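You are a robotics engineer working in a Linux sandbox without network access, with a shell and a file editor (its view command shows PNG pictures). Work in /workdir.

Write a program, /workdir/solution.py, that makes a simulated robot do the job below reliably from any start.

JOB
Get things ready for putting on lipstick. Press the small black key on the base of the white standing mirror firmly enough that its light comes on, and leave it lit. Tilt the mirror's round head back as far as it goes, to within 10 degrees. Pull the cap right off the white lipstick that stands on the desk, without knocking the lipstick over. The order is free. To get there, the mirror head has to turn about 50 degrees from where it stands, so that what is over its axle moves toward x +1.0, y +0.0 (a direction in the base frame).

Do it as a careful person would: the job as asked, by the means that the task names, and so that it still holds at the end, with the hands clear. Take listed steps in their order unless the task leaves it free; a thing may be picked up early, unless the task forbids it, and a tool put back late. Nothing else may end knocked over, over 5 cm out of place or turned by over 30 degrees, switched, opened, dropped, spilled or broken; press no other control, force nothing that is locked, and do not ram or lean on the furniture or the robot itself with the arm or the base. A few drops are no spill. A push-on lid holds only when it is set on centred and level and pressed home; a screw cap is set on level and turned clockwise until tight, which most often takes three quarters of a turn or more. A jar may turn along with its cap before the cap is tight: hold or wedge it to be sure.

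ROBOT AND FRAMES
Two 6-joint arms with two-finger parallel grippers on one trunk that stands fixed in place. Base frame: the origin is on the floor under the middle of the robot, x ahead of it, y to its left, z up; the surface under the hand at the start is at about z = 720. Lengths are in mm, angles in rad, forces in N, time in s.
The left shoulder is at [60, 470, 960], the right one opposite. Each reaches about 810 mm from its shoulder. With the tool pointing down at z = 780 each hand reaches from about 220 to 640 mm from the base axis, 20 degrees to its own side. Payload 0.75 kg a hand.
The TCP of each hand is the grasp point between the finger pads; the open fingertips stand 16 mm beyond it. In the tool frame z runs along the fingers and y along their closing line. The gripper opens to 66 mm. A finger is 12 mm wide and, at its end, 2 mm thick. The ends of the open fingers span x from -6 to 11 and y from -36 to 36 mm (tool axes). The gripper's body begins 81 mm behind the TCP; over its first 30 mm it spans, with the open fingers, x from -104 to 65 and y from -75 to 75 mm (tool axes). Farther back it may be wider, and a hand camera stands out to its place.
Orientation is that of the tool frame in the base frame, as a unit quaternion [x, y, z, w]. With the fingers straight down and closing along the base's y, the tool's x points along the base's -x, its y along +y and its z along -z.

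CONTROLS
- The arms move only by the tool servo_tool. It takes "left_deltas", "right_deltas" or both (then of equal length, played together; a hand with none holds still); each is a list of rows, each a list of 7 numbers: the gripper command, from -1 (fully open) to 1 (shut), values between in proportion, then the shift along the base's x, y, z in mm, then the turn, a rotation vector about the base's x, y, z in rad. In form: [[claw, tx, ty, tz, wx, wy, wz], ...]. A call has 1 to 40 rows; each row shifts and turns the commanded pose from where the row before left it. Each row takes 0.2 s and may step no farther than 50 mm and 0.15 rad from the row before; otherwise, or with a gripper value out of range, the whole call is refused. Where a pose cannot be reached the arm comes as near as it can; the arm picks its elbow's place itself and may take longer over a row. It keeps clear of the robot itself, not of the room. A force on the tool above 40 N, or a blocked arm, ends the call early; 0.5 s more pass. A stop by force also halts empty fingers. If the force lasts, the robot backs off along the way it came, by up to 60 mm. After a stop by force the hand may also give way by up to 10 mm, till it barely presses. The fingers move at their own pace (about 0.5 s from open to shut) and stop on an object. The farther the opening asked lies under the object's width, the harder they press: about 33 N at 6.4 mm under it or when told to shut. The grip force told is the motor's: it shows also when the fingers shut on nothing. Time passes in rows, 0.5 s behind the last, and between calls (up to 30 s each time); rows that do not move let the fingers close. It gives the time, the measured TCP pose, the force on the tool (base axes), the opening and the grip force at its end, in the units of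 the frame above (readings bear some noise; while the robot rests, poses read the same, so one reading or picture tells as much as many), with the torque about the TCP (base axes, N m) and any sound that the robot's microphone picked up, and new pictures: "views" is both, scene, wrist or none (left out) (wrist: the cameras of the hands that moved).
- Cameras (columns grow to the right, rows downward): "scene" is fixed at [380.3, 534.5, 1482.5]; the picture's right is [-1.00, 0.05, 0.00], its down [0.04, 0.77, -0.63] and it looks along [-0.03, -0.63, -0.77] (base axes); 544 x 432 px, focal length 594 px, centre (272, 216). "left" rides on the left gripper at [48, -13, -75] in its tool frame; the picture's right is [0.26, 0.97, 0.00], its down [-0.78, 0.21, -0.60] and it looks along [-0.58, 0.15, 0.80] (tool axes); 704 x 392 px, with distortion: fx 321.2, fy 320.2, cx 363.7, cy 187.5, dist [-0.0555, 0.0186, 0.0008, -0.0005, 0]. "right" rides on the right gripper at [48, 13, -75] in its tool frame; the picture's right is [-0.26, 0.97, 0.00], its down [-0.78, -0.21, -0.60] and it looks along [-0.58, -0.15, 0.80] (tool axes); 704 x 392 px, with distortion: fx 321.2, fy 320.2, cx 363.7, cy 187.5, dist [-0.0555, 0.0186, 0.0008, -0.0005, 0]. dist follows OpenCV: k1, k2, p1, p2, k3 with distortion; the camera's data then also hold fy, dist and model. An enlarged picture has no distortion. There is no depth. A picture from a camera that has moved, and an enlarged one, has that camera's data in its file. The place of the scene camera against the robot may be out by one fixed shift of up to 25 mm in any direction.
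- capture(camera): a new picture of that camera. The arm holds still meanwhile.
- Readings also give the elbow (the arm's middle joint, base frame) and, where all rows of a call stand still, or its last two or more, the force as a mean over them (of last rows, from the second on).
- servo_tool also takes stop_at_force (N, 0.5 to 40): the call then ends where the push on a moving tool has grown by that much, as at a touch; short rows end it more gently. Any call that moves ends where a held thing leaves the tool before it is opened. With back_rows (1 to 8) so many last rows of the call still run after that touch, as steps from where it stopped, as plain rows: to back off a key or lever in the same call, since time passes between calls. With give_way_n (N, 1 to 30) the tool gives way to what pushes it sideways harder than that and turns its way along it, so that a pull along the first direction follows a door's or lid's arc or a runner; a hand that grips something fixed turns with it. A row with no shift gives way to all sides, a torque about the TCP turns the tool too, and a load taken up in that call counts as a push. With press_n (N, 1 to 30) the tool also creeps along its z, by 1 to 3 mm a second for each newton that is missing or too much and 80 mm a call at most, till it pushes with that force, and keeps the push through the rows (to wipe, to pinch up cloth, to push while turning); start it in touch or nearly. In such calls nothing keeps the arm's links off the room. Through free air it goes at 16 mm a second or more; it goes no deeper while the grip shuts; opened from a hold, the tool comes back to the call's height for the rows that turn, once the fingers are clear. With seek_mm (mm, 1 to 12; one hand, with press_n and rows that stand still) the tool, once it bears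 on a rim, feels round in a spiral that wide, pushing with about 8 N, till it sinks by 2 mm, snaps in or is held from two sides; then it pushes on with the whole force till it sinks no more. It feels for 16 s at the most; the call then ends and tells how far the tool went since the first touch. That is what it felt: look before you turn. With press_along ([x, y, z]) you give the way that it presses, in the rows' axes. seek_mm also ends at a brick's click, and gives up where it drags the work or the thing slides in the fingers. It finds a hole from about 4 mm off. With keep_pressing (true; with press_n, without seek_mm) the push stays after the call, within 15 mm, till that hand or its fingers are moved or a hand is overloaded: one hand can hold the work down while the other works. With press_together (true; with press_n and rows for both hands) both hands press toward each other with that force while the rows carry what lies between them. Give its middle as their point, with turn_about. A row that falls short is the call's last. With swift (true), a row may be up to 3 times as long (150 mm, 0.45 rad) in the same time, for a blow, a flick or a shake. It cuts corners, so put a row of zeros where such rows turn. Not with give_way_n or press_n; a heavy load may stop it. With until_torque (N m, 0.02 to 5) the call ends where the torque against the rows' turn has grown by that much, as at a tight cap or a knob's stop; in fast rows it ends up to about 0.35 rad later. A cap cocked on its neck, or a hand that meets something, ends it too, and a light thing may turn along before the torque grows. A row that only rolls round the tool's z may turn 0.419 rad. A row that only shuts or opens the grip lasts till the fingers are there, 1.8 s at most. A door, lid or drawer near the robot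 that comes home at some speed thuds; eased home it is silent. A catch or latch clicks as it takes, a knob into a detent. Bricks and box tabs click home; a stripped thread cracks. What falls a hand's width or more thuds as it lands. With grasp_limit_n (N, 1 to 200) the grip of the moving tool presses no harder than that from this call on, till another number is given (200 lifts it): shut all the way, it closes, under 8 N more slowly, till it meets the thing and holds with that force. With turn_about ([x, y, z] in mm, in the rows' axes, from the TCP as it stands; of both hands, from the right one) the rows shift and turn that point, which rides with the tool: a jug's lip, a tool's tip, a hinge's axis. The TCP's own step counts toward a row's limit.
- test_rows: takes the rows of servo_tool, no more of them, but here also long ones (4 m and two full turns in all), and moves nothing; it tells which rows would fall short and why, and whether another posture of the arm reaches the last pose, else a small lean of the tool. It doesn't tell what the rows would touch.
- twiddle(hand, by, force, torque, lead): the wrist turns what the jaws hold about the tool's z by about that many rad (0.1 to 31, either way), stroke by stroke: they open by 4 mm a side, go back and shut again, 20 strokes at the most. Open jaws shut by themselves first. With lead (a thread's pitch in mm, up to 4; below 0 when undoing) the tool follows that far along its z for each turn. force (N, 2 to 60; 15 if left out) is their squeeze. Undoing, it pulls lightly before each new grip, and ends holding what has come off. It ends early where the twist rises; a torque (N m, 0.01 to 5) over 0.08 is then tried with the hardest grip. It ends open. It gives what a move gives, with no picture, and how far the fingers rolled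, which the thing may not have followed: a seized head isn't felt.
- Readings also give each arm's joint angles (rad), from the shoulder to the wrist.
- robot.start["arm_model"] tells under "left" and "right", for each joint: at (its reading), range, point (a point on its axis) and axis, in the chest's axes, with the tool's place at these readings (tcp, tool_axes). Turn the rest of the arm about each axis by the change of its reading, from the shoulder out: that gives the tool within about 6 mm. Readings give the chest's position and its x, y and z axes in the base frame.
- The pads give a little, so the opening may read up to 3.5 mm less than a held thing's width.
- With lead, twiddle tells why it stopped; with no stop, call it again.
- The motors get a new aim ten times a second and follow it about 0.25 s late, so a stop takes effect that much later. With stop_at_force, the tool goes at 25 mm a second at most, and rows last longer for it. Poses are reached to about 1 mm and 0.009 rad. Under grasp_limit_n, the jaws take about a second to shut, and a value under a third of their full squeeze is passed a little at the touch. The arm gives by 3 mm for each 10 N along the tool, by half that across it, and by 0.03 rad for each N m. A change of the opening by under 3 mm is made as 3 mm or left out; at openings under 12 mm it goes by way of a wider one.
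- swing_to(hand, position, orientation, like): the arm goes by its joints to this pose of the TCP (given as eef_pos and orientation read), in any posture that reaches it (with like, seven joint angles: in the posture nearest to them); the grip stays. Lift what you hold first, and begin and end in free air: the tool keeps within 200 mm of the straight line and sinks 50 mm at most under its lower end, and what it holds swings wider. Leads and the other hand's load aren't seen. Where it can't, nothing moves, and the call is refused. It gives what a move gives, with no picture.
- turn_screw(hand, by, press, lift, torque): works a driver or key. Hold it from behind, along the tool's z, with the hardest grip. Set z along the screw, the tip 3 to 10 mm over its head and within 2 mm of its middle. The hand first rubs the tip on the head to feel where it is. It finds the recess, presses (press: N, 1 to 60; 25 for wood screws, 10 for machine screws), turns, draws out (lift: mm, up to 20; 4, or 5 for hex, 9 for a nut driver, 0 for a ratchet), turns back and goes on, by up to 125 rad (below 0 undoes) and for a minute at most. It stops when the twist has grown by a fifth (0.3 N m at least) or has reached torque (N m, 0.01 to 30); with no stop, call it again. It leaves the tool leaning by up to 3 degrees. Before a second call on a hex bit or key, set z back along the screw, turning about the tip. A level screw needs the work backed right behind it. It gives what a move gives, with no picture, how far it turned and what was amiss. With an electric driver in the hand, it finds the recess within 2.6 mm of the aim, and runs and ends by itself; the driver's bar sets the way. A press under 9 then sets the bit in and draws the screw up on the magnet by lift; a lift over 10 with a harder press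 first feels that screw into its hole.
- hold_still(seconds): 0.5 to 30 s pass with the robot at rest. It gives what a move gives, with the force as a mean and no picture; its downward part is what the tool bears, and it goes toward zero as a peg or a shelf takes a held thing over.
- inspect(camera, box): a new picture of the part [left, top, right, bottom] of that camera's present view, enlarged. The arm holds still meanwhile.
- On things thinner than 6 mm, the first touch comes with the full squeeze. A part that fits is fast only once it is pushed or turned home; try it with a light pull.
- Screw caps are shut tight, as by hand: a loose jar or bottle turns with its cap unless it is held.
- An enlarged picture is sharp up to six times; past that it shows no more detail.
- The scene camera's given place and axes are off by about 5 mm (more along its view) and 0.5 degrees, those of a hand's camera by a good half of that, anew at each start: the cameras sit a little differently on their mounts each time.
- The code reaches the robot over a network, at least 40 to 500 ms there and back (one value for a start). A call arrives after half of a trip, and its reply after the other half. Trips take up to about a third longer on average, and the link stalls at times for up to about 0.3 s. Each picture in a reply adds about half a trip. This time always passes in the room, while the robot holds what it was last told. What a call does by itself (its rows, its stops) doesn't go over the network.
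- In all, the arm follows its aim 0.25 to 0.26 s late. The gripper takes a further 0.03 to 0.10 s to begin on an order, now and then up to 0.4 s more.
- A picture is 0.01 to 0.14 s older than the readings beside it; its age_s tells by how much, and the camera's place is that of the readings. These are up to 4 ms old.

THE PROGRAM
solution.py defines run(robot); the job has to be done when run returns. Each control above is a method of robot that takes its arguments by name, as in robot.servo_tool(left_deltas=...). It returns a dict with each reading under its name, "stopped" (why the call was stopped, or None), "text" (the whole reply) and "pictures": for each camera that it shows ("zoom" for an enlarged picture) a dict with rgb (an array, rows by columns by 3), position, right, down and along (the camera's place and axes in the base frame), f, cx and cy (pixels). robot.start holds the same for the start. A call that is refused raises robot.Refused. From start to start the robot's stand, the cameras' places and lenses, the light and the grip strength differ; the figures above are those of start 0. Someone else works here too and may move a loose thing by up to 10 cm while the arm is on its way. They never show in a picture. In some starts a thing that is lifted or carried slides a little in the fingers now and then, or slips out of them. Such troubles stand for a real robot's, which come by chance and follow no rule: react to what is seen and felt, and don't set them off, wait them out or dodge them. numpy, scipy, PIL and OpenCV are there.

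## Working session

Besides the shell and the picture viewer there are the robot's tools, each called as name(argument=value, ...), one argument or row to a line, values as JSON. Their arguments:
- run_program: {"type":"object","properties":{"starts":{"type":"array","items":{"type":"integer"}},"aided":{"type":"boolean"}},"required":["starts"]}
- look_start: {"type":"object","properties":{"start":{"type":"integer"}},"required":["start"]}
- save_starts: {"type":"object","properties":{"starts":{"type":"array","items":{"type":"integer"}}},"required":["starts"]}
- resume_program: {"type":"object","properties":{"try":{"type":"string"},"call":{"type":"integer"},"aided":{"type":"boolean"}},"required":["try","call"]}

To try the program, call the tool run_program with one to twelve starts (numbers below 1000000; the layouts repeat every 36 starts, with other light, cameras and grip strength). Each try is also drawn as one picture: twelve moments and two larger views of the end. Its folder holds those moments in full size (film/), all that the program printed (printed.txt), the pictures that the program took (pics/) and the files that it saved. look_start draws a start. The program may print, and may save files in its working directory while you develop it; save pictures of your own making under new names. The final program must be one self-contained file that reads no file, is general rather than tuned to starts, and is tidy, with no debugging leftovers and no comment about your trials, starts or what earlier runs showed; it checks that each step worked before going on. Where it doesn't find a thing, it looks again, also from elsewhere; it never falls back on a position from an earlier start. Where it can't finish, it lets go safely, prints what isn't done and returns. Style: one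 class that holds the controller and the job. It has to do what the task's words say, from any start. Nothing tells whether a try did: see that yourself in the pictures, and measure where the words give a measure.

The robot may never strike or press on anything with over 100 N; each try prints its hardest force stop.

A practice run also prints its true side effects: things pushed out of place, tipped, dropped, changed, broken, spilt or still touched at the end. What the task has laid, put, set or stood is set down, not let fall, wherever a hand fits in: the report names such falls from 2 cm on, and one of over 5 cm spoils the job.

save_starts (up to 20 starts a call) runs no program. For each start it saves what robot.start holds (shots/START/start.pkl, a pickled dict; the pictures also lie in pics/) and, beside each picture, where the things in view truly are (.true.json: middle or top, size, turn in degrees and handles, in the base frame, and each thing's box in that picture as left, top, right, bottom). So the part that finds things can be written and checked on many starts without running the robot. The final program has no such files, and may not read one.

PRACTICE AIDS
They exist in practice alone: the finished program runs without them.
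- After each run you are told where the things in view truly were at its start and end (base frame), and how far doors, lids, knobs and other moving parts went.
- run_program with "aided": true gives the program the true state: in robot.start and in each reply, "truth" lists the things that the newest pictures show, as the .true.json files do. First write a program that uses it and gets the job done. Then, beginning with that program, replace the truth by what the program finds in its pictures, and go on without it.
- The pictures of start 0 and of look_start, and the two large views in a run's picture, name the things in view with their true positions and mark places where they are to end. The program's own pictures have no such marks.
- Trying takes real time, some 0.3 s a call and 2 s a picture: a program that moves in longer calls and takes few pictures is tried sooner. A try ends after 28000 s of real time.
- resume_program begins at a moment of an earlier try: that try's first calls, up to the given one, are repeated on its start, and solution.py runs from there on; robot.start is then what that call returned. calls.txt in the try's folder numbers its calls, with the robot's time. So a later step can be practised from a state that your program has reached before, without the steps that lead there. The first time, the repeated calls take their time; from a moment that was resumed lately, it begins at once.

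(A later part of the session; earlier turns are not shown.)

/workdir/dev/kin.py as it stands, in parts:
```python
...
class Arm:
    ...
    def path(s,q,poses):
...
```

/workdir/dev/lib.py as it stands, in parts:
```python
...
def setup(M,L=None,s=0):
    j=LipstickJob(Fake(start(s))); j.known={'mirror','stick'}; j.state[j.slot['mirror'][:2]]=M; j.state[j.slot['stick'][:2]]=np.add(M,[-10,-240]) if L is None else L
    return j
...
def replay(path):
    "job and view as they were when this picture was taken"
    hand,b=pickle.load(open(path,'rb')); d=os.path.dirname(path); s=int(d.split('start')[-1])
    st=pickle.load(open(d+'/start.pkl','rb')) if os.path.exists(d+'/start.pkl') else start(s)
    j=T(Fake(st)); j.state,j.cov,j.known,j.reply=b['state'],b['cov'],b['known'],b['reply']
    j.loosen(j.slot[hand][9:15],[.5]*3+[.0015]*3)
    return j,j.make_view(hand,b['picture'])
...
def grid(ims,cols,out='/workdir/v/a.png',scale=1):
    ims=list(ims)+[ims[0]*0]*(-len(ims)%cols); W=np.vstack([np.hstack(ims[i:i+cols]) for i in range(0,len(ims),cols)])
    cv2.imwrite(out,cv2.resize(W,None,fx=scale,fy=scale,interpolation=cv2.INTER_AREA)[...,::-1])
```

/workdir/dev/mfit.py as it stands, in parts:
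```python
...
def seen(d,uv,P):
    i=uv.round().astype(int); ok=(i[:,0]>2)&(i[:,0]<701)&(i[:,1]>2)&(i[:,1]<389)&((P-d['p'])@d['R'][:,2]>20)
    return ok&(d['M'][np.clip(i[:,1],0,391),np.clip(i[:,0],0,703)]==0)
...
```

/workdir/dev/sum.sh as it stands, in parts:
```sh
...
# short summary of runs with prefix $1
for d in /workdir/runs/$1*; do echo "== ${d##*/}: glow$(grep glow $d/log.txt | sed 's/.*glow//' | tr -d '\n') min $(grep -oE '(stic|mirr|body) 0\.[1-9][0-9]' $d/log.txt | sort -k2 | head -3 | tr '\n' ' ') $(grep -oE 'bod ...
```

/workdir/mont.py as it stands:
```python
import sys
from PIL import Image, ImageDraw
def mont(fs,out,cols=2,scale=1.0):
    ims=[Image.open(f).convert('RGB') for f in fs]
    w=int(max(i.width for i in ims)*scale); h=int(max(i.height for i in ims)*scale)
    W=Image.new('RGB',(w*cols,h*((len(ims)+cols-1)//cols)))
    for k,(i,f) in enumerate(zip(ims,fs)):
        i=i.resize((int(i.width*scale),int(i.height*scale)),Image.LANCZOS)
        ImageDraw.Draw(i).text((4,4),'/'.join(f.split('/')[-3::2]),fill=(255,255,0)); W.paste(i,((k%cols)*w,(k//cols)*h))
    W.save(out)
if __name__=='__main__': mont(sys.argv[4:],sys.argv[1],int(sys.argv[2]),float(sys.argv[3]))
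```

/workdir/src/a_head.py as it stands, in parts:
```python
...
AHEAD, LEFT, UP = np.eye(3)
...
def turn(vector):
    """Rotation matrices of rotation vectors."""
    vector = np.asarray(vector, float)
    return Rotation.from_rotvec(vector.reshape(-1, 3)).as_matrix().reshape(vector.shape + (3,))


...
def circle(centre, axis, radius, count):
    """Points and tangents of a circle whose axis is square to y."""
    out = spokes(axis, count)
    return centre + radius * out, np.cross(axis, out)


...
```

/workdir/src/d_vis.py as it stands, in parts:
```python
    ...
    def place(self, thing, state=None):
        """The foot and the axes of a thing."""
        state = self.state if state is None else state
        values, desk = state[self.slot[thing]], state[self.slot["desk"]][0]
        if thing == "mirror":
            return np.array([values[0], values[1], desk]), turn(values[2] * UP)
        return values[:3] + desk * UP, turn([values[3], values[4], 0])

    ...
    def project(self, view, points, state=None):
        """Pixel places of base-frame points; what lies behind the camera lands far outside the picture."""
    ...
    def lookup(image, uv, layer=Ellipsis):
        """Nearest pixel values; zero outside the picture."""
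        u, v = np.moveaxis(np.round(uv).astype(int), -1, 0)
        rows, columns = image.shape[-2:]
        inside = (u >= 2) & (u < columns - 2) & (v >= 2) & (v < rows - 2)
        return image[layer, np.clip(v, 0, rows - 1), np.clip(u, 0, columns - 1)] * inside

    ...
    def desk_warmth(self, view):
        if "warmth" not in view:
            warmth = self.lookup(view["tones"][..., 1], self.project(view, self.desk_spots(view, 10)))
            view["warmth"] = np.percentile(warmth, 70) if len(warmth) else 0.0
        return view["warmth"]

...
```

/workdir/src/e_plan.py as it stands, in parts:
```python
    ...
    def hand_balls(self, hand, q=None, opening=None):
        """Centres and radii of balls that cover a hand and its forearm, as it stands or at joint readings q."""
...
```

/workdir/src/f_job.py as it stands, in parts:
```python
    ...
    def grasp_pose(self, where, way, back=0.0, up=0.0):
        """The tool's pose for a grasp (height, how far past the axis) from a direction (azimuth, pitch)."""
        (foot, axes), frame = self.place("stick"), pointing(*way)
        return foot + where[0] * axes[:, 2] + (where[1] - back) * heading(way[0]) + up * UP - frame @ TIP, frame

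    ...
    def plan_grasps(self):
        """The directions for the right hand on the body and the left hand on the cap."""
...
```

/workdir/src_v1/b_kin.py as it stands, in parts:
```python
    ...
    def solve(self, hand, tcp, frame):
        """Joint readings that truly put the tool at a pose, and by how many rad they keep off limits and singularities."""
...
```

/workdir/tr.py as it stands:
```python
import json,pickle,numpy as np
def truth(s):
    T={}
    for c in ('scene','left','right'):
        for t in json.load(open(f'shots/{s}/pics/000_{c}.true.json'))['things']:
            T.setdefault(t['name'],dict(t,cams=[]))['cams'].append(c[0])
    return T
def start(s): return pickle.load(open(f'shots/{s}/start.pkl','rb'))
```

View /workdir/v/a.png

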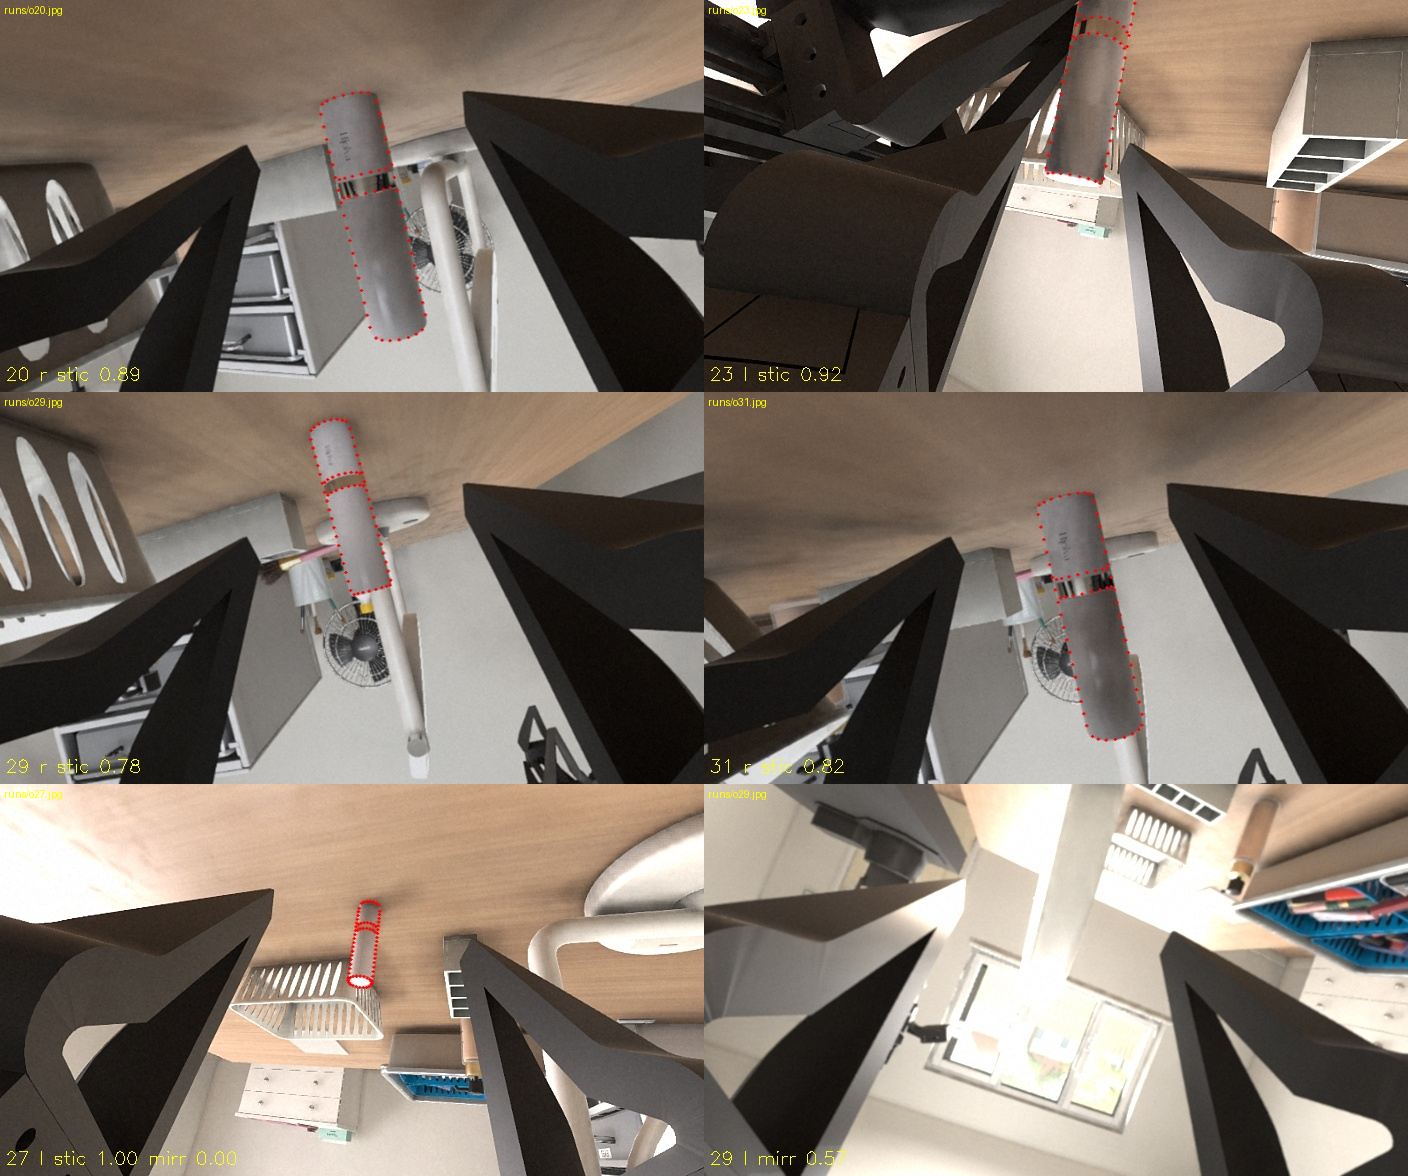

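```bash
cd /workdir && cat > dev/clut.py <<'E'
exec(open('/workdir/dev/lib.py').read())
BOX={'basket':((120,-340),(125,159,56),3),'stand':((95,-160),(111,30,38),0),'found':((195,-150),(32,32,110),0),'mic':((70,250),(50,50,136),0),'tumb':((175,260),(80,80,160),0),'brush':((130,140),(150,25,30),4)}
def boxgap(j,hand,q,M,opening=None):
    c,r=j.hand_balls(hand,q,opening); out={}
    for n,(o,s,yaw) in BOX.items():
        p=(c-[M[0]+o[0],M[1]+o[1],720+s[2]/2])@turn(np.radians(yaw)*UP); d=np.abs(p)-np.array(s)/2
        out[n]=(np.linalg.norm(np.maximum(d,0),axis=-1)+np.minimum(d.max(-1),0)-r).min(-1)
    return out
if __name__=='__main__':
  M=(430,130); j=setup(M)
  for az in range(55,95,5):
    q=np.array([j.solve('right',*j.grasp_pose((5,3),(az,35),*st))[0] for st in((0,0),(25,12),(40,45))])
    c,r=j.hand_balls('right',q,66); low=(c[...,2]-r<720+70)
    print(az,boxgap(j,'right',q,M,66)['basket'],'xmax',((c[...,0]+r)*low).max(1)-420)
  for dy in(-20,-10,0,10,20,30):
    for dx in (-10,0,10):
      j=setup(M,(420+dx,-110+dy))
      try: print(dx,dy,np.ravel(j.plan_grasps()),end=' | ')
      except RuntimeError: print(dx,dy,None,end=' | ')
    print()
E
python dev/clut.py; python - <<'E'
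import sys; sys.path.insert(0,'/workdir')
from tr import *
for s in range(36):
    T=truth(s)
    for n in('white basket','lipstick stand','foundation bottle','micellar water bottle'):
        if n in T and s in(0,3,7): print(s,n,T[n]['centre'],T[n]['size'],T[n]['yaw'])
E
```

```text
55 [31.1 44.8 54.1] xmax [33.5 19.2 10.6]
60 [30.4 41.7 49.9] xmax [34.7 22.2 14.7]
65 [29.1 38.7 45.8] xmax [41.3 25.1 18.7]
70 [24.7 35.9 41.8] xmax [49.4 35.  22.6]
75 [15.4 26.5 38. ] xmax [57.3 46.4 27.2]
80 [ 6.4 16.5 34.3] xmax [64.9 57.6 33.7]
85 [-2.1  7.9 28.8] xmax [72.1 68.5 42.4]
90 [-9.1  2.2 22.1] xmax [78.9 78.9 50.9]
-10 -20 [ 70  35 -40  42] | 0 -20 [ 70  35 -40  42] | 10 -20 [ 70  35 -40  42] | 
-10 -10 [ 70  35 -40  42] | 0 -10 [ 70  35 -40  42] | 10 -10 [ 70  35 -40  42] | 
-10 0 [ 70  35 -40  42] | 0 0 [ 75  35 -35  42] | 10 0 [ 75  35 -35  42] | 
-10 10 [ 70  35 -40  42] | 0 10 [ 80  35 -30  42] | 10 10 [ 85  35 -25  42] | 
-10 20 [ 75  35 -35  42] | 0 20 [ 80  35 -30  42] | 10 20 [ 85  35 -25  42] | 
-10 30 [ 75  35 -35  42] | 0 30 [ 80  35 -30  42] | 10 30 [ 85  35 -25  42] | 
0 white basket [600.0, -160.0, 748.0] [125.0, 159.0, 56.0] 3.0
0 lipstick stand [575.0, 20.0, 739.0] [111.0, 30.0, 38.0] 0.0
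0 foundation bottle [675.0, 30.0, 767.0] [31.0, 31.0, 94.0] 0.0
3 white basket [550.0, -210.0, 748.0] [125.0, 159.0, 56.0] 3.0
3 lipstick stand [525.0, -30.0, 739.0] [111.0, 30.0, 38.0] 0.0
3 foundation bottle [625.0, -20.0, 767.0] [31.0, 31.0, 94.0] 0.0
7 lipstick stand [525.0, -30.0, 739.0] [111.0, 30.0, 38.0] 0.0
7 micellar water bottle [500.0, 380.0, 786.0] [48.0, 48.0, 133.0] 80.0
```

```bash
cd /workdir && d=runs/015_start3003; python mont.py v/a.png 3 .66 $d/o12.jpg $d/o13.jpg $d/o14.jpg $d/o15.jpg $d/o16.jpg $d/o17.jpg $d/o01.jpg $d/o02.jpg $d/o03.jpg; grep -E "v(12|13|14|15|16|17) " $d/log.txt | cut -c1-50
```

```text
 53.7 v12 r stic 0.95 | M [428.6 137.1   0.3   9.9
 56.2 v13 r stic 0.96 mirr 0.00 | M [428.6 137.1  
 59.7 v14 r stic 0.86 mirr 0.93 | M [428.6 136.9  
 63.5 v15 r stic 0.78 mirr 0.00 | M [428.6 136.8  
 71.6 v16 l stic 0.99 mirr 0.00 | M [428.7 136.9  
 74.1 v17 l stic 0.87 mirr 0.00 | M [428.7 136.9  
```

View /workdir/v/a.png

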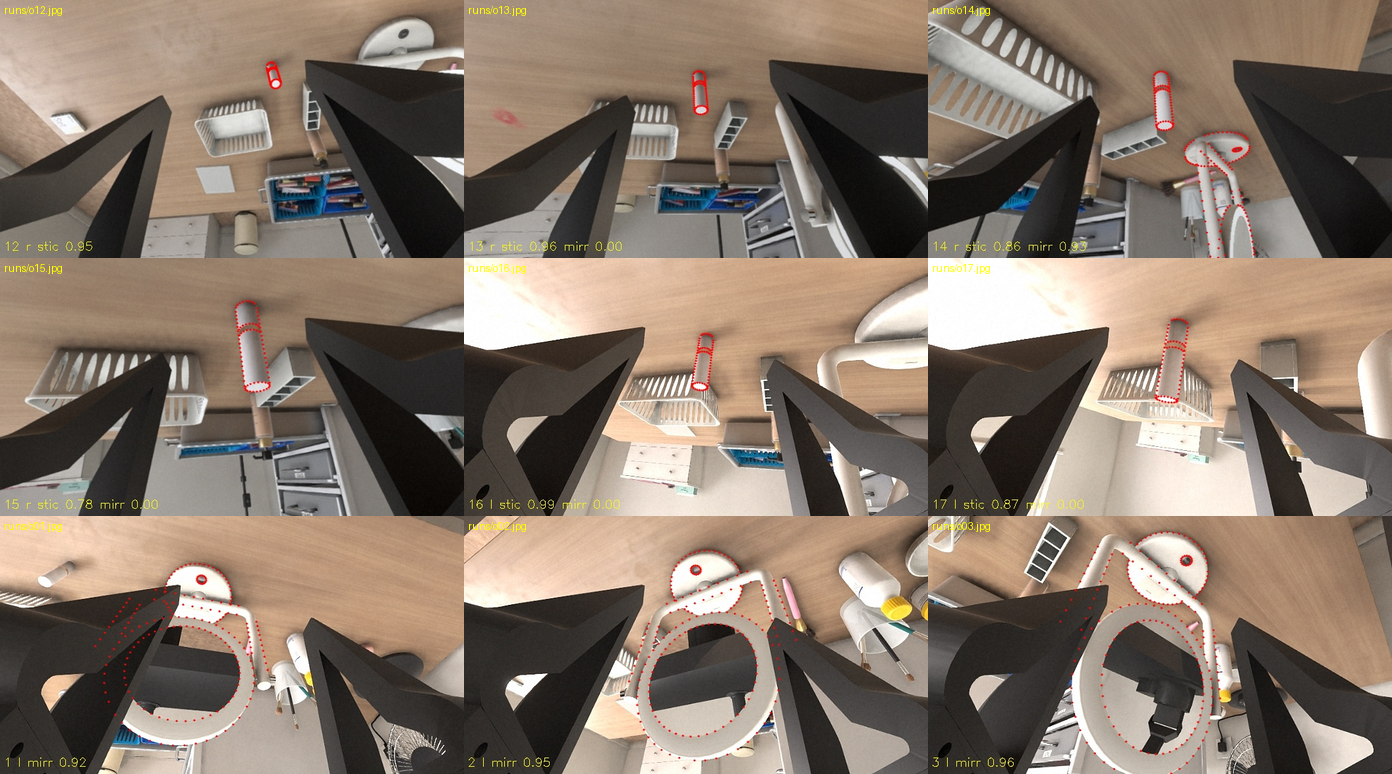

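```bash
cd /workdir && cat > dev/carve.py <<'E'
exec(open('/workdir/dev/lib.py').read())
import re
from scipy.ndimage import distance_transform_edt
def views_until_plan(d):
    L=open(d+'/log.txt').read().split('plan_grasps')[0]; ns=[int(n) for n in re.findall(r' v(\d\d) ',L)]
    vs=[replay(f'{d}/v{n:02d}.pkl')[1] for n in ns]; j,_=replay(f'{d}/v{ns[-1]+1:02d}.pkl'); return j,vs
def bare(j,v,k):
    t=v['tones']; w=j.desk_warmth(v)
    m=(t[...,1]>.6*w)&v['free']&(np.abs(cv2.morphologyEx(t[...,0],cv2.MORPH_GRADIENT,np.ones((3,3))))<.08)
    return cv2.erode(np.uint8(m),np.ones((k,k)))>0
def carve(j,vs,k=7):
    foot=j.place('stick')[0]; G=foot+np.moveaxis(np.mgrid[-200:201:8,-250:251:8,4:140:8],0,-1)
    free=np.zeros(G.shape[:-1],bool); seen=np.zeros(G.shape[:-1],int)
    for v in vs:
        uv=j.project(v,G); free|=j.lookup(bare(j,v,k),uv); seen+=j.lookup(v['free'],uv)
    return G,free,seen
if __name__=='__main__':
  ims=[]
  for d in sys.argv[1:]:
    j,vs=views_until_plan(glob.glob('/workdir/runs/'+d+'*')[0]); t=time.time(); G,free,seen=carve(j,vs); print(len(vs),time.time()-t,[round(float(j.desk_warmth(v)),2) for v in vs])
    row=[]
    for S in (np.cumprod(~free&(seen>0),axis=2),(~free&(seen>1))):
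        H=(S*np.arange(1,18)).max(2); im=cv2.applyColorMap(np.uint8(H*15),cv2.COLORMAP_JET)[...,::-1].copy(); im[H==0]=255; im[seen[...,0]==0]=200
        im=cv2.resize(im,None,fx=5,fy=5,interpolation=cv2.INTER_NEAREST)
        px=lambda x,y:(int((y+254)/8*5),int((x+204)/8*5))
        cv2.rectangle(im,px(67,-180),px(192,-20),(0,0,0)); cv2.rectangle(im,px(50,65),px(160,95),(0,0,0)); cv2.circle(im,px(10,240),41,(0,0,0)); row.append(im)
    ims+=row
  grid(ims,4)
E
python dev/carve.py 015_start3003 015_start50005 015_start2002 015_start4004 015_start5 015_start1001
```

```text
17 0.07403421401977539 [0.58, 0.46, 0.6, 0.61, 0.6, 0.6, 0.53, 0.41, 0.48, 0.62, 0.61, 0.47, 0.52, 0.5, 0.5, 0.59, 0.49]
18 0.08201956748962402 [0.55, 0.43, 0.59, 0.59, 0.59, 0.59, 0.52, 0.46, 0.44, 0.6, 0.59, 0.61, 0.6, 0.66, 0.65, 0.65, 0.57, 0.47]
17 0.07844877243041992 [0.33, 0.2, 0.35, 0.36, 0.35, 0.35, 0.29, 0.16, 0.23, 0.37, 0.36, 0.49, 0.53, 0.51, 0.53, 0.34, 0.25]
17 0.07525467872619629 [0.66, 0.54, 0.68, 0.7, 0.7, 0.69, 0.63, 0.56, 0.58, 0.7, 0.69, 0.47, 0.51, 0.49, 0.5, 0.67, 0.59]
18 0.0789334774017334 [0.55, 0.43, 0.59, 0.59, 0.59, 0.59, 0.52, 0.46, 0.44, 0.6, 0.59, 0.61, 0.6, 0.66, 0.65, 0.65, 0.57, 0.47]
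17 0.0769801139831543 [0.57, 0.45, 0.59, 0.6, 0.6, 0.59, 0.51, 0.41, 0.47, 0.61, 0.6, 0.52, 0.56, 0.54, 0.55, 0.57, 0.47]
```

View /workdir/v/a.png

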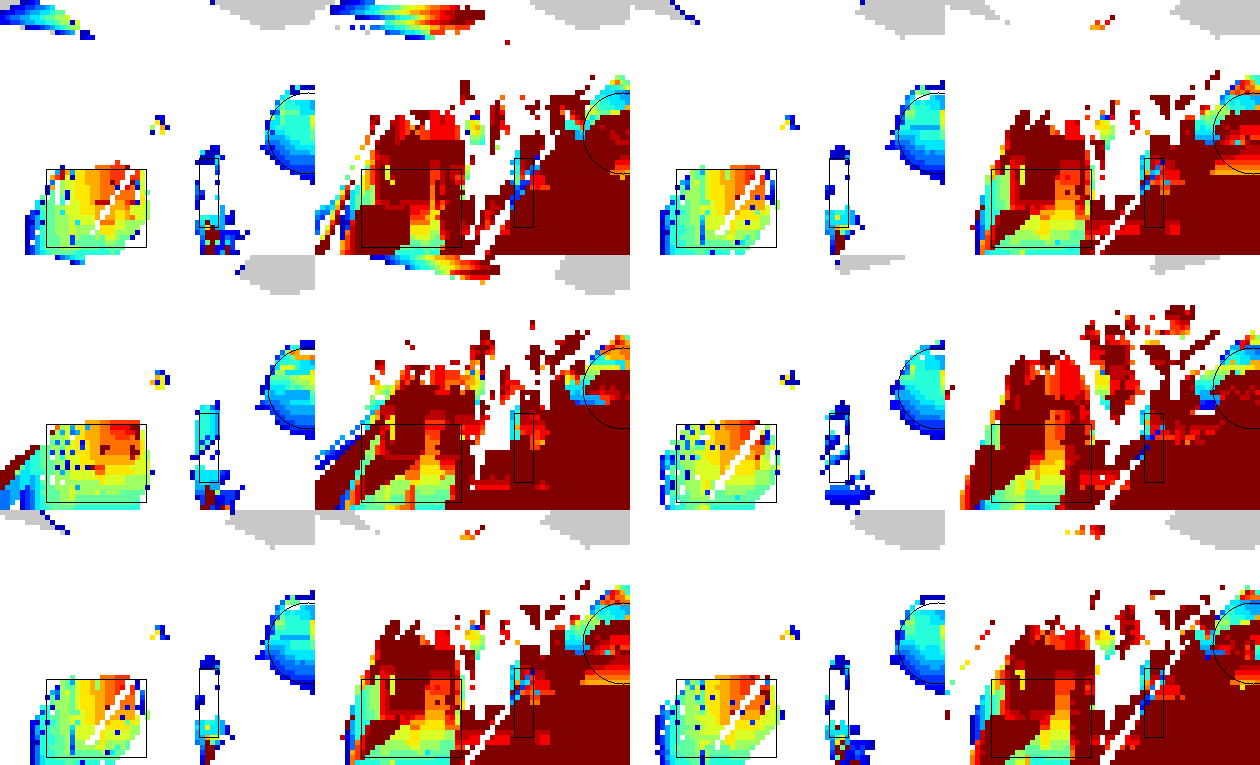

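```bash
cd /workdir && cat > dev/carve2.py <<'E'
exec(open('/workdir/dev/carve.py').read().split("if __name__")[0])
ims=[]
for d in sys.argv[1:]:
    j,vs=views_until_plan(glob.glob('/workdir/runs/'+d+'*')[0]); vs=vs[-6:]
    foot=j.place('stick')[0]; G=foot+np.moveaxis(np.mgrid[-200:201:5,-250:251:5,0:1],0,-1)[:,:,0]
    B=np.array([j.lookup(bare(j,v,5),j.project(v,G)) for v in vs]); S=np.array([j.lookup(v['free']&(v['glare']==0),j.project(v,G)) for v in vs])
    S2=np.array([j.lookup(v['free'],j.project(v,G)) for v in vs])
    for O in (~B.any(0)&S2.any(0),(B.sum(0)<.4*(S|B).sum(0))):
        O2=cv2.morphologyEx(np.uint8(O),cv2.MORPH_OPEN,np.ones((3,3)))>0
        im=np.full(O.shape+(3,),255,np.uint8); im[~S2.any(0)]=200; im[O]=(255,170,170); im[O2]=(255,0,0)
        im=cv2.resize(im,None,fx=3,fy=3,interpolation=cv2.INTER_NEAREST)
        px=lambda x,y:(int((y+252)/5*3),int((x+202)/5*3))
        cv2.rectangle(im,px(67,-180),px(192,-20),(0,0,0)); cv2.rectangle(im,px(50,65),px(160,95),(0,0,0)); cv2.circle(im,px(10,240),40,(0,0,0)); ims.append(im)
grid(ims,4)
E
python dev/carve2.py 015_start3003 015_start50005 015_start2002 015_start4004 015_start3 015_start1001 014_start11 014_start12
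```

```text
(no output)
```

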